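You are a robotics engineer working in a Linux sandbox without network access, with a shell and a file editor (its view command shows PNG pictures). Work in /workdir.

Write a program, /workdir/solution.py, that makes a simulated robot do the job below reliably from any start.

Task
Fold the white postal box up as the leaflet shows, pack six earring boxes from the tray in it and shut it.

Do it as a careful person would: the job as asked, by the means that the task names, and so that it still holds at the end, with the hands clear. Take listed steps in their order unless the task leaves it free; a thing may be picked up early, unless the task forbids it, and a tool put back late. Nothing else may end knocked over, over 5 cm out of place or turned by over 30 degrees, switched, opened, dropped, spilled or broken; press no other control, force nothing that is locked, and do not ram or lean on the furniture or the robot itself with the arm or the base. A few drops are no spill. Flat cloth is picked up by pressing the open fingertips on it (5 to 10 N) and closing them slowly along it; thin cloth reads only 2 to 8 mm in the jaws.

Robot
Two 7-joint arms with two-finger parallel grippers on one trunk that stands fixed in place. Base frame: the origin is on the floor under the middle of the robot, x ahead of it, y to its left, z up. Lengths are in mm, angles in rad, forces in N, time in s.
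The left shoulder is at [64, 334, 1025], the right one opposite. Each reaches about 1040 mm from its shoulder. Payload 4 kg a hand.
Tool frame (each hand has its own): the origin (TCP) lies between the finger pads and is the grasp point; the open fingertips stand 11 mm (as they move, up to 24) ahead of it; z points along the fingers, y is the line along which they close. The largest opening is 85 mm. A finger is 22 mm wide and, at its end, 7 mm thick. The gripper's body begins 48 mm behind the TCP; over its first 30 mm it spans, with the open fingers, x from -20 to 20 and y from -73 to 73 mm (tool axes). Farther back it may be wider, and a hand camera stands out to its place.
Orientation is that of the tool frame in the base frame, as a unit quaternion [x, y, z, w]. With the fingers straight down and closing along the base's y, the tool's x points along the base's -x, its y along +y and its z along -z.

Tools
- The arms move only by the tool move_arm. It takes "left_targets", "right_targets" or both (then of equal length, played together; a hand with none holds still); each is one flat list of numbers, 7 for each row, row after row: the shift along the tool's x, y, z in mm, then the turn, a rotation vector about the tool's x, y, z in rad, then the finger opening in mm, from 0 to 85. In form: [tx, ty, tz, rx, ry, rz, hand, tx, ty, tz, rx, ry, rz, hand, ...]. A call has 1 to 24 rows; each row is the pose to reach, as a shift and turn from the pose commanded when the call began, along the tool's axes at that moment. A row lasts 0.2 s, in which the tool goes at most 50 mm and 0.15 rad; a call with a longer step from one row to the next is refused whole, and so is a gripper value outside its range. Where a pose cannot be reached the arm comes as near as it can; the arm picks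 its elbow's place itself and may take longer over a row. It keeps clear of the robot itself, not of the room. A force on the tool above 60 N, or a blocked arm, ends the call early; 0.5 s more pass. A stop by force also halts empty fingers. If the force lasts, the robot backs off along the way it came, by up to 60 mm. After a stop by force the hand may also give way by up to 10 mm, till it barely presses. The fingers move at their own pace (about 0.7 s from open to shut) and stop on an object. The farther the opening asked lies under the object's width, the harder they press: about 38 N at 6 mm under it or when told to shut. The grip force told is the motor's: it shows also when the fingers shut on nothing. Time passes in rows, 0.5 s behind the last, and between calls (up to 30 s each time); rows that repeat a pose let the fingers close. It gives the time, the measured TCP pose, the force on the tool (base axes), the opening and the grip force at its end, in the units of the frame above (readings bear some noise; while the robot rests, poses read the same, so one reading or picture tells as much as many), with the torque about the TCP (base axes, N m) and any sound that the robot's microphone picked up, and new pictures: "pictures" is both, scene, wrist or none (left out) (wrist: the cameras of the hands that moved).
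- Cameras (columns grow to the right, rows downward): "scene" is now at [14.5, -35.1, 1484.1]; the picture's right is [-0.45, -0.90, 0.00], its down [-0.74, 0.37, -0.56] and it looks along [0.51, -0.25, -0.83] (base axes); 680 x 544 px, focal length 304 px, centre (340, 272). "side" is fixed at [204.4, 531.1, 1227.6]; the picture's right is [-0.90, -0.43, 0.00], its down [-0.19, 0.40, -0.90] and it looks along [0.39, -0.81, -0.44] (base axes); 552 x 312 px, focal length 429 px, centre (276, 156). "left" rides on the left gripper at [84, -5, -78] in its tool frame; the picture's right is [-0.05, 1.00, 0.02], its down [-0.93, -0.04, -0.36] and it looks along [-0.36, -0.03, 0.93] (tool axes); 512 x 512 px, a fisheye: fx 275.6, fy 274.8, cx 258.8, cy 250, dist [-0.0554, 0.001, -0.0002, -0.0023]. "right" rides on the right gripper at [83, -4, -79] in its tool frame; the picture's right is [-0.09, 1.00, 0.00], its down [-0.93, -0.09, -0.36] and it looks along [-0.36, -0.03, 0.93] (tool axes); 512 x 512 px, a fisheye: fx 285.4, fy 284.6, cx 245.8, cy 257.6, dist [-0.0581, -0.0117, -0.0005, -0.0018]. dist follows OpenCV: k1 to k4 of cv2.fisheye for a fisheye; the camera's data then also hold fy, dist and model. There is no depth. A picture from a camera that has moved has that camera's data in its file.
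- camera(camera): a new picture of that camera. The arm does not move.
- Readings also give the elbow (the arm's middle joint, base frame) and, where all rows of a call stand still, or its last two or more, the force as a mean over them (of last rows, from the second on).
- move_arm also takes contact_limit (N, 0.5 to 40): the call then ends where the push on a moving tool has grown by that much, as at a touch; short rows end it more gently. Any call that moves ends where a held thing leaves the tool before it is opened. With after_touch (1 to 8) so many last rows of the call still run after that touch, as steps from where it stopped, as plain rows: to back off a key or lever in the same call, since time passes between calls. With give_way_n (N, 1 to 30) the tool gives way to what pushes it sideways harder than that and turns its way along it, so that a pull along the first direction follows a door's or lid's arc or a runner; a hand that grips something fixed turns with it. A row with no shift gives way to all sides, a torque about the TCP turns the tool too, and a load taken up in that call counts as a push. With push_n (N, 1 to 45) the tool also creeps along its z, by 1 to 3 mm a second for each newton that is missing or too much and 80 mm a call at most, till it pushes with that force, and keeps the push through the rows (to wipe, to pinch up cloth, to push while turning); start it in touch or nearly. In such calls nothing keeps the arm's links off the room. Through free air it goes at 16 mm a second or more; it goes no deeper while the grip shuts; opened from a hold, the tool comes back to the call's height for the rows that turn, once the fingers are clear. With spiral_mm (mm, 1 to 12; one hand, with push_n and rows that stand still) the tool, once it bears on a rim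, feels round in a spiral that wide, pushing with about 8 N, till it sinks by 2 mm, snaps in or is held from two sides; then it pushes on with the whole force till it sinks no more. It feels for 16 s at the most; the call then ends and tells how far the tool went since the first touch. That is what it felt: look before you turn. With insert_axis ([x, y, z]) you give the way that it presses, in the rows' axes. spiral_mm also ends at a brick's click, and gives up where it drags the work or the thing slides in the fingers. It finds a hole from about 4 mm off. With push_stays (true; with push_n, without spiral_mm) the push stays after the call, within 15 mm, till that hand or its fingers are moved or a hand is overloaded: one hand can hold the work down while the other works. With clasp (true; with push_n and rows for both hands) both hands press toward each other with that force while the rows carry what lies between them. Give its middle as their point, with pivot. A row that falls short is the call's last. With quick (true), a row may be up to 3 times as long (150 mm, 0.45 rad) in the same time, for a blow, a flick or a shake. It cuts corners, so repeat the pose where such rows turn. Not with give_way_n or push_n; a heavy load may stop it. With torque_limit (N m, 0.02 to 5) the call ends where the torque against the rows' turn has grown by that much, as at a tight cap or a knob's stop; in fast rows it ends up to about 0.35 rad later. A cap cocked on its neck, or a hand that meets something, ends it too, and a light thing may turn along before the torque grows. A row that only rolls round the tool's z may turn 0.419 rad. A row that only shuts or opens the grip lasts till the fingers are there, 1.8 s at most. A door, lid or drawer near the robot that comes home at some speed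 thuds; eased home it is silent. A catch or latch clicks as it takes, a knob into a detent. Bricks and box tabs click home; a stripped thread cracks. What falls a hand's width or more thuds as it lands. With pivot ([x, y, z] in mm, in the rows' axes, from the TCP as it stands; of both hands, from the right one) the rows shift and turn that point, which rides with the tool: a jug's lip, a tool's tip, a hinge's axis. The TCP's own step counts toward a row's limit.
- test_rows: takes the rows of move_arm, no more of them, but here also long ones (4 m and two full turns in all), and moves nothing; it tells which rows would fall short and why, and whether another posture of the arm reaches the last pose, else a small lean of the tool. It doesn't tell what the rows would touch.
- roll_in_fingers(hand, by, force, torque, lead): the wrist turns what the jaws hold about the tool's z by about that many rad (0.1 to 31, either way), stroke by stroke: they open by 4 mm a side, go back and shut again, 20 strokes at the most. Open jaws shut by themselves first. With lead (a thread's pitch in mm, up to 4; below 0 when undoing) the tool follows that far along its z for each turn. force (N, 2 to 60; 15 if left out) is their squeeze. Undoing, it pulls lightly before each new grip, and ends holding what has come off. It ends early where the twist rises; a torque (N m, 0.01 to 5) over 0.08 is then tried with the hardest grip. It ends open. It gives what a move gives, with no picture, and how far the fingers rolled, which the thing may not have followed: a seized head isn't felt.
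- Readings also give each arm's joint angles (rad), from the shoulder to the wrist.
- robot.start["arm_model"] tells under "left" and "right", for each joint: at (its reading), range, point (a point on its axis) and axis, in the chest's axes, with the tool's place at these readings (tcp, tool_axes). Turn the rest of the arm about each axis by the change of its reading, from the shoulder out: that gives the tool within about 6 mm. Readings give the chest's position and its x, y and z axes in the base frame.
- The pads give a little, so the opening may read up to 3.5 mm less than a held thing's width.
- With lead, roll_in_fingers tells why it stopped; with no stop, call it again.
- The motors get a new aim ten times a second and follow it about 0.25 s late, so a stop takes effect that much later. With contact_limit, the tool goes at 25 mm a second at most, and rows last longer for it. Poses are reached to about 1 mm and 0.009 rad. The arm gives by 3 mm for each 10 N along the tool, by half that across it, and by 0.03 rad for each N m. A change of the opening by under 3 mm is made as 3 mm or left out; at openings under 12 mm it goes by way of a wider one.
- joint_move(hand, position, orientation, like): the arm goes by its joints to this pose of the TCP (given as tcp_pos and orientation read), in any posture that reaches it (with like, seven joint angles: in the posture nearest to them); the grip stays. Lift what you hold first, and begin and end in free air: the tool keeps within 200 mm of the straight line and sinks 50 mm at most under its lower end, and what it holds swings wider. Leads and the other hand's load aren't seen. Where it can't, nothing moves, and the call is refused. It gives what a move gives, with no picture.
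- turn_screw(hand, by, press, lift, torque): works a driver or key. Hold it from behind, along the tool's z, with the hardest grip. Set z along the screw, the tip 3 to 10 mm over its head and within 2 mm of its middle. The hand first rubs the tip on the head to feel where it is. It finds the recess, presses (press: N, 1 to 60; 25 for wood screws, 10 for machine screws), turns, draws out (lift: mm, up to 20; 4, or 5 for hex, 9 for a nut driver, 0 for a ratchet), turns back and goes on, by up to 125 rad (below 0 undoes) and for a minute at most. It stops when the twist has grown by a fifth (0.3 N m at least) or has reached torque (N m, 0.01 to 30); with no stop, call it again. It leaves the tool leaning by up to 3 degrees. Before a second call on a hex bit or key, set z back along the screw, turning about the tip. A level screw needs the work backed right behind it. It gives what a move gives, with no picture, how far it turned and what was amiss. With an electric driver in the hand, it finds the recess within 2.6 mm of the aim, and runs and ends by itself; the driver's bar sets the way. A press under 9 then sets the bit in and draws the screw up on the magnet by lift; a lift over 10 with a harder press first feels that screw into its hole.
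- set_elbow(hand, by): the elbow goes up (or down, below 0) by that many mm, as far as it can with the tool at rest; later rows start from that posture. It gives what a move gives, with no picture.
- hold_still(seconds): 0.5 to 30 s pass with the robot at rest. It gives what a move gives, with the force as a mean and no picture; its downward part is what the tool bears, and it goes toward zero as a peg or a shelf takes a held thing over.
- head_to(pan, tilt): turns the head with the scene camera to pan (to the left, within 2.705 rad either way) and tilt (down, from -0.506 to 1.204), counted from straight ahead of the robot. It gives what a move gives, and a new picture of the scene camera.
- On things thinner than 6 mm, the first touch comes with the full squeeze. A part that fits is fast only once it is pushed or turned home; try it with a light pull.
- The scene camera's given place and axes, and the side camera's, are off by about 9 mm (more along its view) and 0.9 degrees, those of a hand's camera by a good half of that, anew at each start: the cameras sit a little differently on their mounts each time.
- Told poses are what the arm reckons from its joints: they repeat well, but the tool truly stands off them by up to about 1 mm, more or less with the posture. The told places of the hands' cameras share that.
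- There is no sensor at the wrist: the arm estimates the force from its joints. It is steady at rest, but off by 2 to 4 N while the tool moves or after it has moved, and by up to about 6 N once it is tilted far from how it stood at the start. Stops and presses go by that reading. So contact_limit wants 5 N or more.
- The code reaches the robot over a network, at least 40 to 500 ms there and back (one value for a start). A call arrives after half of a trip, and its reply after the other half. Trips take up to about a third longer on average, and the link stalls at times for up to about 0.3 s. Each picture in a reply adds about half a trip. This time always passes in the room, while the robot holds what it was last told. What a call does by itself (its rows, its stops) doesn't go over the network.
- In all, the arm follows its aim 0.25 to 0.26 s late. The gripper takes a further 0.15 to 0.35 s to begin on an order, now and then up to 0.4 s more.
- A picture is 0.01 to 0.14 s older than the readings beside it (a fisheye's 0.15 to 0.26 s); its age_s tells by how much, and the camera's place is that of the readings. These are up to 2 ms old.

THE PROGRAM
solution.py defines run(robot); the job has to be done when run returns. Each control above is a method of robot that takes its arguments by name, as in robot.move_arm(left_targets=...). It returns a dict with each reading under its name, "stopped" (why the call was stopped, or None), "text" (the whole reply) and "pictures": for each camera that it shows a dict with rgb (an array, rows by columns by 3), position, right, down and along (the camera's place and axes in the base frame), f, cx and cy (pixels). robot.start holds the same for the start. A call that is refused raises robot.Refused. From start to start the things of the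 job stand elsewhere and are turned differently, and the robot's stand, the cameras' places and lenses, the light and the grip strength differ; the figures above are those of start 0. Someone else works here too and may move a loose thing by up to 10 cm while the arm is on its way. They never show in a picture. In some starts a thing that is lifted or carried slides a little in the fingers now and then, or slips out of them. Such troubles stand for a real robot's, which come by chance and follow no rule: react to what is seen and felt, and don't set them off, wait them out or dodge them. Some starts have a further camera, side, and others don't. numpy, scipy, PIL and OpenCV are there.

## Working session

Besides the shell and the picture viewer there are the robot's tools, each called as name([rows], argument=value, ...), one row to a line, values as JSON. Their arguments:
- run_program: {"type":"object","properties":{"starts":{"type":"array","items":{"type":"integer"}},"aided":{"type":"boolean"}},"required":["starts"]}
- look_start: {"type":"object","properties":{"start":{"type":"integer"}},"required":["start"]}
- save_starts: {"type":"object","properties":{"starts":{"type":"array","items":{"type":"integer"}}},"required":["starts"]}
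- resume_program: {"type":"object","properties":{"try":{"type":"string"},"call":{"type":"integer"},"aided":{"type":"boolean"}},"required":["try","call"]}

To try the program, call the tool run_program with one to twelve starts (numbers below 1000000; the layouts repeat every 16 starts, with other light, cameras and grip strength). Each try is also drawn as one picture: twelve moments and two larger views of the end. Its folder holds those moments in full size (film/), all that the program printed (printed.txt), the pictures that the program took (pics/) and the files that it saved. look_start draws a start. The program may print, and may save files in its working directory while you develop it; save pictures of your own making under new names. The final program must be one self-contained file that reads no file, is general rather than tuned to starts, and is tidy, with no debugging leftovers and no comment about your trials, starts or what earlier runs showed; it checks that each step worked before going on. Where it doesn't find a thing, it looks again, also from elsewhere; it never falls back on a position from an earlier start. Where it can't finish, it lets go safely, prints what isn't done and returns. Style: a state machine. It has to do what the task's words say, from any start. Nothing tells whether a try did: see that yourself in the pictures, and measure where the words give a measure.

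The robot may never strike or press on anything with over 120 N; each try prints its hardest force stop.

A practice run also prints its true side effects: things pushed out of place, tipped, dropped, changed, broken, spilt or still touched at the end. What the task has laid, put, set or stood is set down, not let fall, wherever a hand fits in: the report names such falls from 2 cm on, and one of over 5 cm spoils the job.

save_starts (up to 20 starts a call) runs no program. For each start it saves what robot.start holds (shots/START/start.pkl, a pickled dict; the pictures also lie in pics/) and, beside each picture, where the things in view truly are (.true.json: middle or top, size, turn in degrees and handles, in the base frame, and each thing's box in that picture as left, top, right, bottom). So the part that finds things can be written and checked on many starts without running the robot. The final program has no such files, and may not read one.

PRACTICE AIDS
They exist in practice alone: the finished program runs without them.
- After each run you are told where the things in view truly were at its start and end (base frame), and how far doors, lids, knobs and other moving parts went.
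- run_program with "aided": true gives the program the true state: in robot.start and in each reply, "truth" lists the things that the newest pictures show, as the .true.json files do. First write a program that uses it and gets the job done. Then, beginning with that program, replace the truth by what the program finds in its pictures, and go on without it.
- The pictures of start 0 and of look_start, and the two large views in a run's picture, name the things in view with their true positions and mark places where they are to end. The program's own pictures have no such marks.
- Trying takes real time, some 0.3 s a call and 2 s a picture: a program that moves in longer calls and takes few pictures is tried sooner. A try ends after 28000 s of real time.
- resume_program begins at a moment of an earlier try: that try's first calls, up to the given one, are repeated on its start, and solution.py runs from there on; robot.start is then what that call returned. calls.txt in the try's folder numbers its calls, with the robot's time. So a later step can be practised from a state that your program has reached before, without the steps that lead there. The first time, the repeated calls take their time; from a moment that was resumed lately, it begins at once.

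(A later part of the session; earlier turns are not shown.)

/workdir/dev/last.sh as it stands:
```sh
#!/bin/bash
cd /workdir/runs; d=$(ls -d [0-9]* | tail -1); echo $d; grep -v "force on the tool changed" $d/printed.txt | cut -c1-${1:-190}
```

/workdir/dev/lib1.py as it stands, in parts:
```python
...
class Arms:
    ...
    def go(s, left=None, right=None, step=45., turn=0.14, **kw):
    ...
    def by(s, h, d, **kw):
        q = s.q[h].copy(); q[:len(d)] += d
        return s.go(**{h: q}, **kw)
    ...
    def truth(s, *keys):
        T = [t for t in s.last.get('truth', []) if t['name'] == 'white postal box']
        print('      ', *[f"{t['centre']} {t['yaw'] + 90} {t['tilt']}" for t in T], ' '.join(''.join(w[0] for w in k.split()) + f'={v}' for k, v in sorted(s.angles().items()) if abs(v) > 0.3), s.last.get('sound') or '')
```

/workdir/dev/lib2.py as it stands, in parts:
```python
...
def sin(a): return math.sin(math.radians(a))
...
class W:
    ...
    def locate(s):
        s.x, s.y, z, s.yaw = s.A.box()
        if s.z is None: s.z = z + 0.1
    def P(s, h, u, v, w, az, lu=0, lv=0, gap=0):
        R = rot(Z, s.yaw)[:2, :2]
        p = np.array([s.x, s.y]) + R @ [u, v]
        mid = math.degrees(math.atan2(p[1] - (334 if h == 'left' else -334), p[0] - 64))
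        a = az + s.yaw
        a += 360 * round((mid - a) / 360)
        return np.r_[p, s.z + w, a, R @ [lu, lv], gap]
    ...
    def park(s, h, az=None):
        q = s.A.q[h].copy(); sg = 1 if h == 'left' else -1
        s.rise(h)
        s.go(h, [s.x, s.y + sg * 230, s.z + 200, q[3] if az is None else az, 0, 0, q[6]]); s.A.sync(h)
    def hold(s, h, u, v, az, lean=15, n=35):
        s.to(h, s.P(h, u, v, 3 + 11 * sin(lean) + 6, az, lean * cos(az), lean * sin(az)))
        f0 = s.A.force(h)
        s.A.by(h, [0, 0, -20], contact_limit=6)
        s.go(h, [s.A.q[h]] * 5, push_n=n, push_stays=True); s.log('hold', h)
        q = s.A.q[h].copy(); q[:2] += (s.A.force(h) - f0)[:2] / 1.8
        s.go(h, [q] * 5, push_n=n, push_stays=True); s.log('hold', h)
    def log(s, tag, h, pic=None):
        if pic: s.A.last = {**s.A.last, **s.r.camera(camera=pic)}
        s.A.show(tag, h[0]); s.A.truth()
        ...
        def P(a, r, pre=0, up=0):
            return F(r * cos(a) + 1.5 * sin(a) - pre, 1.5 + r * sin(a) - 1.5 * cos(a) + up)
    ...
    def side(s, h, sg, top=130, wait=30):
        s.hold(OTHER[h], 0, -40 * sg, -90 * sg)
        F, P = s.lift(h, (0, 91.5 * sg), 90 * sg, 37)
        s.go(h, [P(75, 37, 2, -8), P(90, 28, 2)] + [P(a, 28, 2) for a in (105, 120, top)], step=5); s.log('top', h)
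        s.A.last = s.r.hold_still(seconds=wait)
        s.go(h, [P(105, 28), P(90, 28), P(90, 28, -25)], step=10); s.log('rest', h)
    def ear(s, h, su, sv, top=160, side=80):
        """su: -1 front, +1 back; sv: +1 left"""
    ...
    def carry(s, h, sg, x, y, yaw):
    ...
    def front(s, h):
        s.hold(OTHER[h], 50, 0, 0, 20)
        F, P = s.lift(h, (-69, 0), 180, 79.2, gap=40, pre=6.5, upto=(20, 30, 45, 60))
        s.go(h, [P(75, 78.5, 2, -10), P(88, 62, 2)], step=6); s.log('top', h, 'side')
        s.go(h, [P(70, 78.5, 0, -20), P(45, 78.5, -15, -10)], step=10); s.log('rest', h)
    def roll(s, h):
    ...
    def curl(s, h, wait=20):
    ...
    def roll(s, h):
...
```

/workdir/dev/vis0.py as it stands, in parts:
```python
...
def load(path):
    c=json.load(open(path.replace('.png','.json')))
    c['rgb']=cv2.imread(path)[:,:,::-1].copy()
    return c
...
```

View /tmp/m.png

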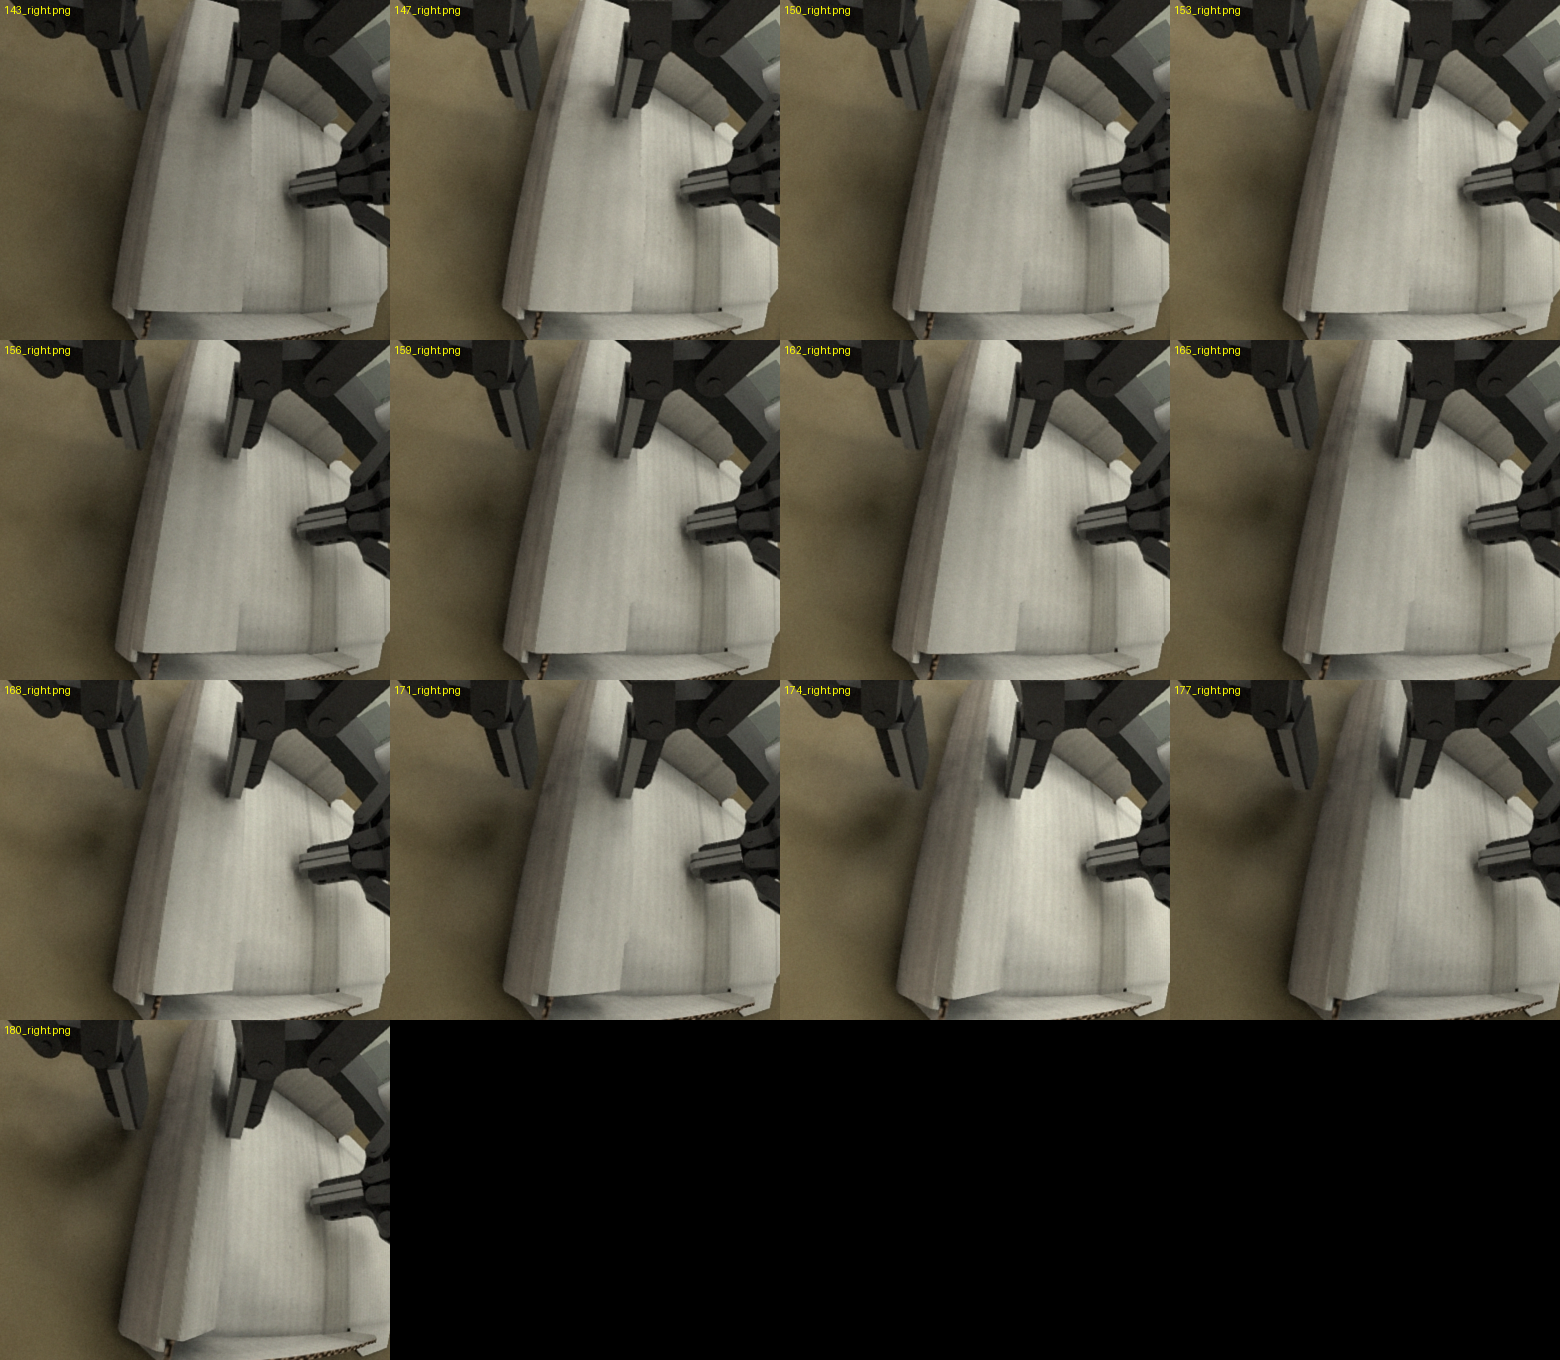

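View /workdir/start0/pics/000_scene.png

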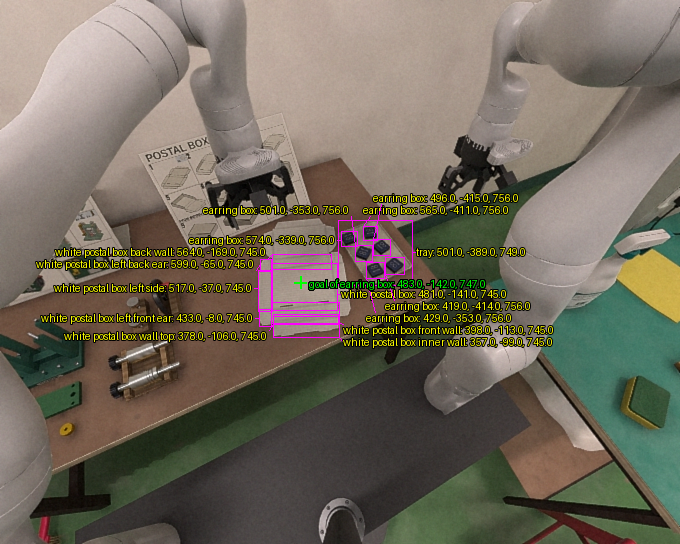

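```bash
cd /workdir; dev/last.sh 170 | cut -c1-170 | tail -45; echo; grep -v "force on the tool changed" runs/020_start1/printed.txt | cut -c1-150 | tail -60
```

```text
[0] right t=287.8 | r [ 420.5 -168.6  781.6] e=[0. 0. 0.] f=[ 0.3 -2.7  2.1] g=34.4
       [421.0, -101.0, 739.0] 90.0 0 fw=83.7 iw=65.6 lfe=87.4 rfe=87.2 wt=11.1 
['e postal box', 'earring box', 'l box inside', 'earring box', 'earring box', 'earring box', 'earring box', 'earring box', 'box wall top', 'x inner wall', 'ox back wall',
[0] scene t=287.8 | r [ 420.5 -168.6  781.6] e=[0. 0. 0.] f=[ 0.3 -2.7  2.1] g=34.4
       [421.0, -101.0, 739.0] 90.0 0 fw=83.7 iw=65.6 lfe=87.4 rfe=87.2 wt=11.1 
['e postal box', 'earring box', 'l box inside', 'earring box', 'earring box', 'earring box', 'earring box', 'earring box', 'box wall top', 'x inner wall', 'ox back wall',
[0] side t=287.8 | r [ 420.5 -168.6  781.6] e=[0. 0. 0.] f=[ 0.3 -2.7  2.1] g=34.4
       [421.0, -101.0, 739.0] 90.0 0 fw=83.7 iw=65.6 lfe=87.4 rfe=87.2 wt=11.1 
['e postal box', 'earring box', 'l box inside', 'earring box', 'earring box', 'earring box', 'earring box', 'earring box', 'box wall top', 'x inner wall', 'ox back wall',
[1] dn t=290.1 | r [ 420.6 -168.6  779.4] e=[0.1 0.  0.3] f=[ 1.  -1.5  3.3] g=34.4
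       [421.0, -101.0, 739.0] 90.0 0 fw=83.3 iw=69.7 lfe=87.3 rfe=87.0 wt=11.6 
       [421.0, -101.0, 739.0] 90.0 0 fw=83.3 iw=69.8 lfe=87.3 rfe=87.0 wt=11.6 
[2] dn t=291.8 | r [ 420.4 -168.1  777.1] e=[-0.1  0.5  0.5] f=[ 0.6 -0.9  4. ] g=34.7
       [421.0, -101.0, 739.0] 90.0 0 fw=82.9 iw=75.1 lfe=87.2 rfe=86.9 wt=12.8 
       [421.0, -101.0, 739.0] 90.0 0 fw=82.9 iw=75.1 lfe=87.2 rfe=86.9 wt=12.8 
[3] dn t=293.4 | r [ 420.4 -167.4  774.7] e=[-0.1  1.2  0.6] f=[ 0.2 -1.   4.9] g=34.7
       [421.0, -101.0, 739.0] 90.0 0 fw=82.8 iw=79.6 lfe=87.2 rfe=86.9 wt=13.8 
       [421.0, -101.0, 739.0] 90.0 0 fw=82.8 iw=79.6 lfe=87.2 rfe=86.9 wt=13.8 
[4] dn t=295.1 | r [ 420.5 -168.   772.6] e=[0.  0.6 1. ] f=[ 1.2 -0.7  5.4] g=34.7
       [421.0, -101.0, 739.0] 90.0 0 fw=81.7 iw=85.3 lfe=86.8 rfe=86.4 wt=14.7 
       [421.0, -101.0, 739.0] 90.0 0 fw=81.7 iw=85.3 lfe=86.8 rfe=86.4 wt=14.7 
[5] dn t=296.7 | r [ 420.4 -166.9  771.4] e=[-0.1  1.7  2.4] f=[ 0.5 -0.7  9.5] g=35.6
       [421.0, -101.0, 739.0] 90.0 0 fw=83.4 iw=85.8 lfe=87.3 rfe=88.8 wt=14.6 
       [421.0, -101.0, 739.0] 90.0 0 fw=83.4 iw=86.0 lfe=87.3 rfe=88.8 wt=14.6 
[6] dn t=298.4 | r [ 420.6 -166.6  770.7] e=[0.1 2.  4.1] f=[-0.5  0.3 12.1] g=36.0
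       [421.0, -101.0, 739.0] 90.0 0 fw=84.3 iw=87.4 lfe=87.6 rfe=89.8 wt=14.6 
       [421.0, -101.0, 739.0] 90.0 0 fw=84.3 iw=87.9 lfe=87.6 rfe=89.7 wt=14.6 
[7] dn t=300.0 | r [ 420.5 -166.5  768.8] e=[0.  2.1 4.8] f=[ 0.4  1.2 14.4] g=36.4
       [421.0, -101.0, 739.0] 90.0 0 fw=84.6 iw=90.4 lfe=87.8 rfe=89.6 wt=14.5 
       [421.0, -101.0, 739.0] 90.0 0 fw=84.6 iw=91.1 lfe=87.8 rfe=89.4 wt=14.5 
[8] dn t=301.6 | r [ 420.8 -166.3  767.4] e=[0.3 2.3 5.8] f=[ 0.2  1.4 16.6] g=36.7
       [421.0, -101.0, 739.0] 90.0 0 fw=85.4 iw=94.5 lfe=88.2 rfe=89.5 wt=13.5 
       [421.0, -101.0, 739.0] 90.0 0 fw=85.5 iw=95.2 lfe=88.1 rfe=89.4 wt=13.5 
[9] dn t=303.2 | r [ 420.6 -165.8  765.4] e=[0.1 2.8 6.3] f=[-0.3  1.3 18.1] g=36.7
       [421.0, -101.0, 739.0] 90.0 0 fw=87.0 iw=99.8 lfe=88.8 rfe=90.0 wt=12.6 
       [421.0, -101.0, 739.0] 90.0 0 fw=87.2 iw=101.3 lfe=88.7 rfe=89.7 wt=12.6 
[10] dn t=304.9 | r [ 420.9 -165.8  760.7] e=[0.4 2.8 4.2] f=[ 1.4  3.6 12.4] g=36.4
       [421.0, -101.0, 739.0] 90.0 0 fw=89.3 iw=109.9 lfe=89.2 rfe=89.3 wt=14.3 
       [421.0, -101.0, 739.0] 90.0 0 fw=89.2 iw=109.9 lfe=89.3 rfe=89.3 wt=15.0 
[11] dn t=306.6 | r [ 420.6 -166.   759. ] e=[0.1 2.6 5. ] f=[ 0.7  1.6 15.1] g=36.4
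       [422.0, -101.0, 739.0] 90.0 0 fw=89.2 iw=110.6 lfe=89.3 rfe=89.3 wt=17.7 
       [422.0, -101.0, 739.0] 90.0 0 fw=89.2 iw=110.8 lfe=89.3 rfe=89.3 wt=18.3 
[12] dn t=308.3 | r [ 420.6 -165.6  756.5] e=[0.1 3.  4.9] f=[ 0.7  2.8 15.4] g=36.7
       [422.0, -101.0, 739.0] 90.0 0 fw=89.2 iw=112.5 lfe=89.3 rfe=89.3 wt=20.0 
       [422.0, -101.0, 739.0] 90.0 0 fw=89.2 iw=112.8 lfe=89.3 rfe=89.3 wt=20.6 

[5] hold t=214.3 | l [421.3 -51.1 743.2] e=[0. 0. 0.] f=[-6.  13.2 32.9] g=0.0
       [421.0, -100.0, 739.0]0.0 0; left side 78.4; right side 72.5; left front ear 79.0
[6] hold t=216.0 | l [421.3 -51.3 743.3] e=[0. 0. 0.] f=[-2.6  5.7 36.4] g=0.0
       [421.0, -100.0, 739.0]0.0 0; left side 78.4; right side 72.5; left front ear 79.0
[10] edge t=222.9 | r [ 420.2 -259.1  736.9] e=[ 0.2 -5.9  1.8] f=[  0.1 -11.8   6.2] g=40.0
       [421.0, -100.0, 739.0]0.0 0; left side 78.4; right side 72.5
edge off 0.9280991784216326 bite 6.040146513890306
[12] lift t=228.2 | r [ 420.1 -220.1  804.2] e=[ 0.1 -2.5  1.1] f=[ 0.4 -5.2  5.4] g=40.0
       [421.0, -100.0, 739.0]0.0 0; inner wall 11.6; wall top 13.3; front wall 47.6; left front ear 79.0; right front ear 77.9
[13] top t=230.3 | r [ 419.6 -182.4  800.5] e=[-0.4 -0.8 -0.1] f=[ 1.5 -2.1  3.3] g=40.0
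       [421.0, -100.0, 739.0]0.0 0; inner wall 5.7; wall top 11.7; front wall 83.6; left front ear 87.5; right front ear 87.2
[14] rest t=233.0 | r [ 419.7 -251.5  783.2] e=[-0.3 -0.   0.1] f=[0.  1.7 1.8] g=40.0
       [421.0, -100.0, 739.0]0.0 0; inner wall 1.4; wall top 5.7; front wall 40.7; left side 76.0; right side 72.5
[18] straddle t=240.2 | r [ 420.1 -203.4  772.3] e=[ 0.1 -0.3 -0.1] f=[ 1.5 -0.2  1.5] g=30.4
       [421.0, -100.0, 739.0]0.0 0; inner wall 1.4; wall top 5.7; front wall 40.7; left front ear 79.0; right front ear 78.2
[20] pinch t=243.7 | r [ 420.1 -203.4  772.3] e=[ 0.1 -0.3 -0. ] f=[ 1.6 -1.2  1.8] g=2.9
       [421.0, -100.0, 739.0]0.0 0; wall top 4.4; front wall 44.1; left front ear 79.0; right front ear 78.2
[21] curled t=249.2 | r [ 420.6 -208.7  758.2] e=[ 0.6 -0.6  3.5] f=[-0.3 -2.7  7.6] g=3.2
       [421.0, -101.0, 739.0]0.0 0; inner wall 80.1; wall top 17.1; front wall 18.5; left front ear 79.0; right front ear 78.2
[21] held t=270.3 | r [ 420.7 -209.   757.8] e=[ 0.7 -1.   3.1] f=[-0.1 -2.9  7. ] g=3.2
       [421.0, -101.0, 739.0]0.0 0; inner wall 82.2; wall top 15.3; front wall 18.2; left front ear 79.0; right front ear 78.2
[22] eased t=272.6 | r [ 420.5 -204.   770. ] e=[ 0.5 -0.6  1. ] f=[ 1.2 -3.2  3.6] g=2.9
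       [421.0, -101.0, 739.0]0.0 0; inner wall 48.7; wall top 7.4; front wall 37.2; left front ear 79.0; right front ear 78.2
[24] off t=276.3 | r [ 420.4 -200.1  819.7] e=[0. 0. 0.] f=[ 0.2 -0.1 -0.4] g=24.8
       [421.0, -101.0, 739.0]0.0 0; inner wall 47.6; wall top 6.6; front wall 38.1; left side 76.0; left front ear 79.0
[26] pre t=280.2 | r [ 420.5 -236.8  780.1] e=[0.5 0.3 0.1] f=[1.  1.1 1.1] g=34.4
       [421.0, -101.0, 739.0]0.0 0; inner wall 47.6; wall top 6.6; front wall 38.1; left side 76.0; right side 72.5
[28] roll t=284.5 | r [ 420.7 -190.1  787.7] e=[ 0.7 -0.   0.5] f=[ 1.5 -0.5  1.6] g=34.4
       [421.0, -101.0, 739.0]0.0 0; inner wall 58.1; wall top 8.8; front wall 65.0; left front ear 81.0; right front ear 79.9
[30] roll t=287.8 | r [ 420.4 -168.7  781.2] e=[ 0.4 -0.3  1. ] f=[ 0.3 -2.7  2.1] g=34.4
       [421.0, -101.0, 739.0]0.0 0; wall top 11.1; inner wall 65.6; front wall 83.7; left front ear 87.4; right front ear 87.2
[32] roll t=290.6 | r [ 420.5 -160.5  774.4] e=[ 0.5 -0.4  1.7] f=[ 0.8 -1.2  5.4] g=34.4
       [421.0, -101.0, 739.0]0.0 0; wall top 13.3; inner wall 72.7; front wall 91.9; left front ear 95.5; right front ear 94.6
[34] roll t=293.6 | r [ 420.8 -158.8  771. ] e=[0.8 0.1 8.9] f=[-3.4 -2.2 21.3] g=27.5
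       [421.0, -101.0, 739.0]0.0 0; wall top 14.2; inner wall 90.8; front wall 91.8; left front ear 95.0; right front ear 93.7
[36] roll t=296.5 | r [ 420.7 -159.1  769.6] e=[ 0.7  2.4 12.7] f=[-4.8 -0.3 28.1] g=23.6
       [422.0, -101.0, 739.0]0.0 0; wall top 13.2; inner wall 103.2; front wall 91.0; left front ear 91.8; right front ear 91.8
[38] roll t=299.6 | r [ 420.8 -161.4  767.4] e=[ 0.8  2.7 13.7] f=[-5.3 -1.5 28.8] g=21.2
       [422.0, -101.0, 739.0]0.0 0; wall top 15.8; inner wall 112.9; front wall 89.5; left front ear 89.4; right front ear 89.4
[40] roll t=302.5 | r [ 421.1 -162.4  764.6] e=[ 1.1  3.8 13. ] f=[-4.   1.3 27.2] g=18.7
       [422.0, -101.0, 739.0]0.0 0; wall top 22.1; inner wall 118.1; front wall 89.6; left front ear 89.4; right front ear 89.4
[41] shut t=304.6 | r [ 420.9 -163.5  762.7] e=[ 0.9  2.7 11.1] f=[-3.3  0.3 22.5] g=17.3
       [422.0, -101.0, 739.0]0.0 0; wall top 29.4; inner wall 119.7; front wall 89.6; left front ear 89.4; right front ear 89.4
[42] open t=307.6 | r [ 420.8 -165.   753. ] e=[0.8 1.2 1.4] f=[1.6 2.3 3.7] g=30.4
       [422.0, -101.0, 739.0]0.0 0; wall top 25.2; inner wall 123.6; front wall 90.0; left front ear 89.5; right front ear 89.5
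[43] up t=309.1 | r [ 420.1 -167.2  826.8] e=[0. 0. 0.] f=[ 0.6 -0.1  1.1] g=30.1
       [422.0, -101.0, 739.0]0.0 0; inner wall 71.8; wall top 12.2; front wall 52.2; left side 78.4; right side 78.4
       [422.0, -101.0, 739.0]0.0 0; inner wall 71.8; wall top 12.2; front wall 52.2; left side 78.4; right side 78.4
```

```bash
cd /workdir; cat dev/e3.py dev/e4.py; grep -v "force on the tool changed" runs/013_start1/printed.txt | cut -c1-150 | head -50; python -c "
import json;d=json.load(open('shots/1/pics/000_scene.true.json'));print(json.dumps(d)[:2500])"
```

```text
import pickle
def run(robot):
    A = Arms(robot)
    out = {'start': {k: v for k, v in robot.start.items() if k != 'pictures'}, 'views': []}
    def keep(tag):
        out['views'].append((tag, A.last))
    print(A.q)
    A.go(left=[420, 260, 1060, -180, 0, 0, 85], right=[400, -380, 1060, -180, 0, 0, 85], pictures='wrist'); keep('park')
    A.last = robot.head_to(pan=-0.12, tilt=0.98); keep('scene')
    T = [t for t in A.last['truth'] if t['name'] == 'white postal box'][0]
    a = math.radians(T['yaw'] + 90)
    c = np.array(T['centre'][:2]) + 57 * np.array([math.cos(a), math.sin(a)])
    z = 740
    def view(h, az, H, back=30):
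        d = np.array([math.cos(math.radians(az)), math.sin(math.radians(az))])
        A.go(**{h: [*(c - back * d), z + H, az, 0, 0, 85]}, pictures='wrist'); keep(h); A.show('', h[0])
    view('left', -180, 190); view('left', -90, 120); view('left', 0, 190); view('left', 90, 120)
    A.go(left=[420, 280, 1000, 90, 0, 0, 85], right=[450, -330, 1000, -90, 0, 0, 85], pictures='wrist'); keep('park2')
    view('right', -90, 120); view('right', 0, 190); view('right', 90, 120); view('right', 180, 190)
    pickle.dump(out, open('survey.pkl', 'wb'))
def run(robot):
    A = Arms(robot)
    cx, cy, z0 = 412, -138, 737
    A.go(left=[420, 300, 1000, -180, 0, 0, 85], right=[cx+40, cy, 900, -90, 0, 0, 0])
    for lean, gap, n in (((0, 0), 0, 6), ((0, 0), 0, 20), ((0, -20), 0, 10), ((20, 0), 0, 10), ((0, 0), 30, 20)):
        cx, cy, _, _ = A.box()
        A.go(right=[cx + 50, cy - 20, z0 + 14, -90, *lean, gap])
        A.by('right', [0, 0, -30], contact_limit=6)
        A.go(right=[A.q['right']] * 3, push_n=n); A.show(f'press {lean} {gap} {n}', 'r')
        A.by('right', [0, 30, 0], step=5, push_n=n); A.show('drag', 'r'); A.truth()
        A.by('right', [0, 0, 20]); A.show('up', 'r')
    cx, cy, _, _ = A.box()
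    A.go(right=[cx + 50, cy - 128.5 - 11 - 4, z0 + 40, -90, 0, 0, 85])
    A.by('right', [0, 0, -50], contact_limit=6); A.show('table', 'r')
    A.by('right', [0, 0, 0.8]); A.show('table', 'r')
    A.by('right', [0, 60, 0], step=10); A.show('push', 'r'); A.truth()
    A.by('right', [0, 60, 0], step=20); A.show('push', 'r'); A.truth()
    A.by('right', [0, 0, 100], pictures='both'); A.show(); A.truth()
[12] edge t=24.7 | l [411.2   0.7 737.8] e=[-0.8  9.2  0.2] f=[ 0.1 14.6  3.5] g=50.0
       [413.0, -138.0, 739.0]-90.0 0
[13] lift t=27.4 | l [411.4 -11.9 766.2] e=[-0.6  8.3  1. ] f=[-1.2 11.5  5.8] g=50.4
       [413.0, -138.0, 739.0]-90.0 0; left side 50.0
[14] top t=30.0 | l [412.  -58.3 767.7] e=[-0.  -3.9  6.2] f=[ 1.2 -2.9  7.4] g=50.4
       [413.0, -138.0, 739.0]-90.0 0; left side 129.3
[15] rest t=62.6 | l [411.   -9.5 767.1] e=[-1.  -0.5  0. ] f=[ 0.9 -1.2 -0.3] g=50.0
       [414.0, -137.0, 739.0]-89.0 0; left side 78.3
[22] pinched t=75.5 | l [411.5 -45.3 748.8] e=[-0.5  1.2 -0.8] f=[-0.8 -0.4 -1. ] g=2.9
       [412.0, -136.0, 739.0]-90.0 0; left side 90.3
[23] carried t=78.2 | l [399.6  92.5 749.8] e=[-0.4  1.   0.2] f=[ 0.9 -1.1 -2.2] g=2.9
       [400.0, 2.0, 739.0]-90.0 0; left side 90.0
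[25] let go t=80.9 | l [399.7  92.7 808.1] e=[0. 0. 0.] f=[ 0.3 -0.8 -1.4] g=40.0
       [400.0, 2.0, 739.0]-90.0 0; left side 78.3
[36] edge t=101.3 | r [ 400.3 -137.9  737.1] e=[  0.3 -10.4   0.4] f=[  3.  -15.7   2.5] g=50.8
       [401.0, 2.0, 739.0]-90.0 0; left side 78.3
[37] lift t=104.1 | r [ 400.2 -124.1  766.7] e=[ 0.2 -8.3  2.4] f=[  0.5 -12.8   9.7] g=50.8
       [401.0, 2.0, 739.0]-90.0 0; right side 52.9; left side 78.3
[38] top t=106.6 | r [400.1 -84.2 761.4] e=[ 0.1 -2.6  0.8] f=[ 0.7 -3.4  2.1] g=49.7
       [401.0, 2.0, 739.0]-90.0 0; right side 129.5; left side 78.3
[39] rest t=139.4 | r [ 400.3 -127.3  766.6] e=[ 0.3 -0.3  0.4] f=[ 0.4 -0.7  1.2] g=49.7
       [402.0, 0.0, 739.0]-91.0 0; right side 78.3; left side 78.3
[43] ear top t=148.9 | r [357.2 -69.1 750.7] e=[-0.2 -0.8 -0. ] f=[-0.4  1.4  1. ] g=0.0
       [402.0, 0.0, 739.0]-91.0 0; right front ear 154.5; left side 78.3; right side 72.5
[44] ear rest t=150.8 | r [306.4 -80.1 750.9] e=[-0.7 -0.4  0.2] f=[0.  1.9 1.4] g=0.0
       [402.0, 0.0, 739.0]-91.0 0; right front ear 78.3; left side 78.3; right side 72.5
[58] ear top t=177.3 | l [359.9  70.6 750.8] e=[-0.7 -0.5  0.1] f=[ 0.8 -2.  -2. ] g=0.0
       [403.0, 1.0, 739.0]-90.0 0; left front ear 155.2; left side 72.4; right side 72.5; right front ear 78.2
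[59] ear rest t=179.2 | l [309.9  83.4 750.7] e=[-0.7  0.2 -0. ] f=[ 0.7 -1.2 -0.7] g=0.0
       [403.0, 1.0, 739.0]-90.0 0; left front ear 79.1; right side 72.5; left side 72.1
       [403.0, 1.0, 739.0]-90.0 0; left side 72.1; right side 72.5; left front ear 79.0
{"time_s": 0.0, "things": [{"name": "white postal box", "centre": [412.0, -138.0, 739.0], "size": [183.0, 138.0, 3.0], "yaw": -90.0, "tilt": 0, "foot_top_z": [737.0, 740.0], "box": [301, 247, 369, 298]}, {"name": "earring box", "centre": [409.0, -324.0, 749.0], "size": [39.0, 39.0, 16.0], "yaw": -1.0, "tilt": 0, "foot_top_z": [741.0, 757.0], "box": [380, 248, 396, 262]}, {"name": "white postal box inside", "top": [414.0, -138.0, 740.0], "size": [156.0, 101.0], "yaw": -90.0}, {"name": "earring box", "centre": [477.0, -338.0, 749.0], "size": [39.0, 39.0, 16.0], "yaw": 33.0, "tilt": 0, "foot_top_z": [741.0, 757.0], "box": [375, 230, 391, 245]}, {"name": "earring box", "centre": [410.0, -404.0, 749.0], "size": [39.0, 39.0, 16.0], "yaw": 84.0, "tilt": 0, "foot_top_z": [741.0, 757.0], "box": [401, 241, 417, 255]}, {"name": "earring box", "centre": [473.0, -401.0, 749.0], "size": [39.0, 39.0, 16.0], "yaw": -71.0, "tilt": 0, "foot_top_z": [741.0, 757.0], "box": [392, 227, 408, 242]}, {"name": "earring box", "centre": [570.0, -402.0, 749.0], "size": [39.0, 39.0, 16.0], "yaw": -66.0, "tilt": 0, "foot_top_z": [741.0, 757.0], "box": [381, 207, 396, 221]}, {"name": "earring box", "centre": [556.0, -318.0, 749.0], "size": [39.0, 39.0, 16.0], "yaw": 87.0, "tilt": 0, "foot_top_z": [741.0, 757.0], "box": [362, 216, 376, 229]}, {"name": "white postal box left side", "centre": [412.0, -28.0, 739.0], "moves": "turns", "axis": [1.0, 0.01, 0.0], "pivot": [412.0, -47.0, 739.0], "now": 0.0, "shut_open": [90.0, 0.0], "box": [291, 263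, 313, 301]}, {"name": "white postal box left front ear", "centre": [323.0, -29.0, 739.0], "handles": [[307.0, -37.0, 739.0]], "moves": "turns", "axis": [-0.01, 1.0, 0.0], "pivot": [346.0, -28.0, 739.0], "now": 0.0, "shut_open": [90.0, 0.0], "box": [302, 298, 317, 314]}, {"name": "white postal box left back ear", "centre": [499.0, -28.0, 739.0], "handles": [[514.0, -36.0, 739.0]], "moves": "turns", "axis": [0.01, -1.0, 0.0], "pivot": [478.0, -27.0, 739.0], "now": 0.0, "shut_open": [90.0, 0.0], "box": [289, 253, 300, 266]}, {"name": "white postal box front wall", "centre": [325.0, -139.0, 739.0], "moves": "turns", "axis": [-0.01, 1.0, 0.0], "pivot": [343.0, -139.0, 739.0], "now": -0.0, "shut_open": [90.0, 0.0], "box": [313, 281, 374, 310]}, {"name": "white postal box wall top", "centre": [303.0, -139.0, 739.0], "moves": "turns", "axis": [-0.01, 1.0, 0.0], "pivot": [306.0, -139.0, 739.0], "now": -0.0, "shut_open": [90.0, 0.0], "box": [318, 291, 373, 311]
```

```bash
cd /workdir/dev; python - <<'E'
s=open('lib2.py').read()
s=s.replace("[P(a, 28, 2) for a in (105, 120, top)]","[P(a, 28, 2 * sin(a), -1.5) for a in np.linspace(105, top, 5)]")
s=s.replace("s.go(h, [P(105, 28), P(90, 28), P(90, 28, -25)], step=10)","s.go(h, [P(130, 28), P(105, 28), P(90, 28), P(90, 28, -25)], step=10)")
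open('lib2.py','w').write(s)
E
cat > e7.py <<'E'
def run(robot):
    w = W(robot); A = w.A
    w.locate()
    A.go(left=[420, 200, 1000, -180, 0, 0, 85], right=[400, -380, 1000, -180, 0, 0, 85])
    w.park('left', 90); w.park('right', -90)
    w.side('left', 1, top=158)
    w.park('right'); w.log('', 'left', 'scene'); w.locate()
    w.carry('left', 1, 400, 0, 0); w.log('', 'left', 'scene'); w.locate()
    w.side('right', -1, top=158); w.locate()
    w.ear('right', -1, -1, side=90)
    w.park('right'); w.park('left'); w.log('', 'left', 'scene'); w.locate()
    w.hold('right', 0, -40, -90)
    w.ear('left', -1, 1, side=90)
    w.park('right'); w.park('left'); w.log('', 'left', 'scene'); w.locate()
    w.carry('left', 1, 420, -100, 90)
    w.park('left', 90); w.park('right', -90); w.log('', 'left', 'scene'); w.locate()
    w.front('right')
    w.curl('right')
    w.roll('right')
    A.by('right', [0, 0, 0], pictures='both'); A.truth()
E
cat lib1.py lib2.py e7.py > ../solution.py
```

```text
(no output)
```

run_program(starts=[1], aided=true)

```text
start 1: the program ran to its end; ended at 322 s after 145 calls; force stops 3, the hardest at 77 N; side effects: none; picture: runs/022_start1/film.png
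truly, at the start (base frame, mm): white postal box middle [412.0, -138.0, 739.0], turned -90.0 degrees; earring box middle [409.0, -324.0, 749.0], turned -1.0 degrees; white postal box inside top [414.0, -138.0, 740.0], turned -90.0 degrees; earring box middle [477.0, -338.0, 749.0], turned 33.0 degrees; earring box middle [410.0, -404.0, 749.0], turned 84.0 degrees; earring box middle [473.0, -401.0, 749.0], turned -71.0 degrees; earring box middle [570.0, -402.0, 749.0], turned -66.0 degrees; earring box middle [556.0, -318.0, 749.0], turned 87.0 degrees; white postal box left side middle [412.0, -28.0, 739.0], turned to 0.0 degrees (shut 90.0, open 0.0); white postal box left front ear middle [323.0, -29.0, 739.0], turned to 0.0 degrees (shut 90.0, open 0.0); white postal box left back ear middle [499.0, -28.0, 739.0], turned to 0.0 degrees (shut 90.0, open 0.0); white postal box front wall middle [325.0, -139.0, 739.0], turned to -0.0 degrees (shut 90.0, open 0.0); white postal box wall top middle [303.0, -139.0, 739.0], turned to -0.0 degrees (shut 90.0, open 0.0); white postal box inner wall middle [281.0, -139.0, 739.0], turned to 0.0 degrees (shut 90.0, open 0.0); white postal box back wall middle [500.0, -138.0, 739.0], turned to -0.0 degrees (shut 90.0, open 0.0); white postal box left lid wing middle [585.0, -37.0, 739.0], turned to 0.0 degrees (shut 90.0, open 0.0)
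truly, at the end (base frame, mm): white postal box middle [422.0, -102.0, 739.0], turned 0.0 degrees; earring box middle [409.0, -324.0, 749.0], turned -1.0 degrees; white postal box inside top [422.0, -100.0, 740.0], turned 0.0 degrees; earring box middle [477.0, -338.0, 749.0], turned 33.0 degrees; earring box middle [410.0, -404.0, 749.0], turned 84.0 degrees; earring box middle [473.0, -401.0, 749.0], turned -71.0 degrees; earring box middle [570.0, -402.0, 749.0], turned -66.0 degrees; earring box middle [556.0, -318.0, 749.0], turned 87.0 degrees; white postal box back wall middle [422.0, -14.0, 739.0], turned to 0.0 degrees (shut 90.0, open 0.0); white postal box inner wall middle [421.0, -183.0, 781.0], turned to 92.1 degrees (shut 90.0, open 0.0); white postal box wall top middle [421.0, -197.0, 769.0], turned to 10.7 degrees (shut 90.0, open 0.0); white postal box front wall middle [421.0, -183.0, 753.0], turned to 48.3 degrees (shut 90.0, open 0.0); white postal box right back ear middle [525.0, -19.0, 757.0], turned to -32.9 degrees (shut 90.0, open 0.0); white postal box left back ear middle [321.0, -17.0, 757.0], turned to -30.7 degrees (shut 90.0, open 0.0); white postal box right side middle [513.0, -102.0, 757.0], turned to 91.8 degrees (shut 90.0, open 0.0); white postal box left side middle [331.0, -101.0, 757.0], turned to 91.6 degrees (shut 90.0, open 0.0)
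truly, parts that move: white postal box left side turns from 90 (shut) to 0 (open) degrees: 0 at the start, 0 to 153 on the way, 91.6 at the end; white postal box left front ear turns from 90 (shut) to 0 (open) degrees: 0 at the start, -55.2 to 0 on the way, -33.1 at the end; white postal box left back ear turns from 90 (shut) to 0 (open) degrees: 0 at the start, -55.1 to 0 on the way, -30.7 at the end; white postal box front wall turns from 90 (shut) to 0 (open) degrees: -0 at the start, -0.1 to 85 on the way, 48.3 at the end; white postal box wall top turns from 90 (shut) to 0 (open) degrees: -0 at the start, -0 to 25.3 on the way, 10.7 at the end; white postal box inner wall turns from 90 (shut) to 0 (open) degrees: 0 at the start, 0 to 154.8 on the way, 92.1 at the end; white postal box back wall turns from 90 (shut) to 0 (open) degrees: -0 at the start, -0.1 to 0.3 on the way, 0 at the end; white postal box left lid wing turns from 90 (shut) to 0 (open) degrees: 0 at the start, 0 to 0 on the way, 0 at the end
-30.3 ls=81.9 rbe=-32.9 rs=79.1 wt=7.8 
   note: ['stops so far: 2, the hardest at 77 N']
   note: ['stops so far: 2, the hardest at 77 N']
[109] roll t=299.6 | r [ 421.4 -162.2  774. ] e=[ 0.4 -1.7  1.3] f=[ 1.4 -2.2  2.5] g=33.7
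       [422.0, -102.0, 739.0] 90.0 0 fw=79.2 iw=90.2 lbe=-30.3 ls=81.3 rbe=-32.9 rs=78.9 wt=10.0 
   note: ['stops so far: 2, the hardest at 77 N']
   note: ['stops so far: 2, the hardest at 77 N']
[111] roll t=303.4 | r [ 421.9 -162.8  764.1] e=[ 0.9 -3.4  2. ] f=[ 1.5 -5.9  4.7] g=27.2
       [422.0, -102.0, 739.0] 90.0 0 fw=80.0 iw=118.8 lbe=-30.3 ls=80.6 rbe=-32.9 rs=78.8 wt=7.2 
   note: ['stops so far: 2, the hardest at 77 N']
   note: ['stops so far: 2, the hardest at 77 N']
[113] roll t=306.6 | r [ 421.7 -165.8  759.1] e=[ 0.7 -3.9  2.2] f=[ 0.8 -6.9  4.4] g=20.9
       [422.0, -101.0, 739.0] 90.0 0 fw=79.1 iw=136.1 lbe=-30.3 ls=80.5 rbe=-32.9 rs=78.8 wt=7.8 
   note: ['stops so far: 2, the hardest at 77 N']
   note: ['stops so far: 2, the hardest at 77 N']
[115] roll t=310.4 | r [ 421.6 -168.   755.2] e=[ 0.6 -3.5  1.5] f=[ 1.8 -6.2  4.4] g=15.7
       [422.0, -101.0, 739.0] 90.0 0 fw=81.4 iw=152.1 lbe=-30.3 ls=80.4 rbe=-32.7 rs=78.7 wt=6.8 
   note: ['stops so far: 2, the hardest at 77 N']
   note: ['stops so far: 2, the hardest at 77 N']
[117] roll t=313.4 | r [ 421.3 -170.5  754.6] e=[ 0.3 -4.   3. ] f=[ 1.  -6.4  7.8] g=12.8
       [422.0, -101.0, 739.0] 90.0 0 fw=82.2 iw=154.8 lbe=-30.3 ls=80.2 rbe=-32.5 rs=78.6 wt=13.1 
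   note: ['stops so far: 2, the hardest at 77 N']
[118] shut t=315.8 | r [ 421.3 -171.1  754.8] e=[ 0.3 -4.5  3.2] f=[ 0.6 -8.4  8.1] g=7.2
       [422.0, -101.0, 739.0] 90.0 0 fw=85.0 iw=154.5 lbe=-30.3 ls=79.2 rbe=-32.4 rs=78.7 wt=25.3 
   note: ['stops so far: 2, the hardest at 77 N']
[119] open t=318.9 | r [ 421.4 -167.7  751.8] e=[ 0.4 -1.1  0.2] f=[-1.5 -1.5 -0.9] g=30.8
       [422.0, -101.0, 739.0] 90.0 0 fw=73.2 iw=127.9 lbe=-30.3 lfe=-33.1 rbe=-32.3 rs=81.4 wt=13.0 
   note: ['stops so far: 3, the hardest at 77 N', 'stopped in row 2 (left hand): the force on the tool passed its limit at 60 N (the readings are from after the stop); the commanded pose is now the mea']
[120] up t=320.5 | r [ 422.7 -166.3  804.7] e=[0. 0. 0.] f=[ 0.5 -0.1  1.7] g=30.1
       [422.0, -102.0, 739.0] 90.0 0 fw=48.3 iw=92.1 lbe=-30.7 ls=91.6 rbe=-32.9 rs=91.8 wt=10.7 
   note: ['stops so far: 3, the hardest at 77 N']
       [422.0, -102.0, 739.0] 90.0 0 fw=48.3 iw=92.1 lbe=-30.7 ls=91.6 rbe=-32.9 rs=91.8 wt=10.7
```

```bash
cd /workdir; dev/last.sh 150 | grep -v hold | paste - - 2>/dev/null | cut -c1-10 >/dev/null; cat > dev/last.sh <<'E'
#!/bin/bash
cd /workdir/runs; d=${2:-$(ls -d [0-9]* | tail -1)}; echo $d; grep -v "force on the tool changed" $d/printed.txt | python3 -c "
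import sys,re
t=sys.stdin.read().replace('\n       ',' || ')
t=re.sub(r'\.0\b','',t); t=re.sub(r'\[ +','[',t); t=re.sub(r' +',' ',t)
for l in t.split('\n'): print(l[:${1:-220}])"
E
```

```text
(no output)
```

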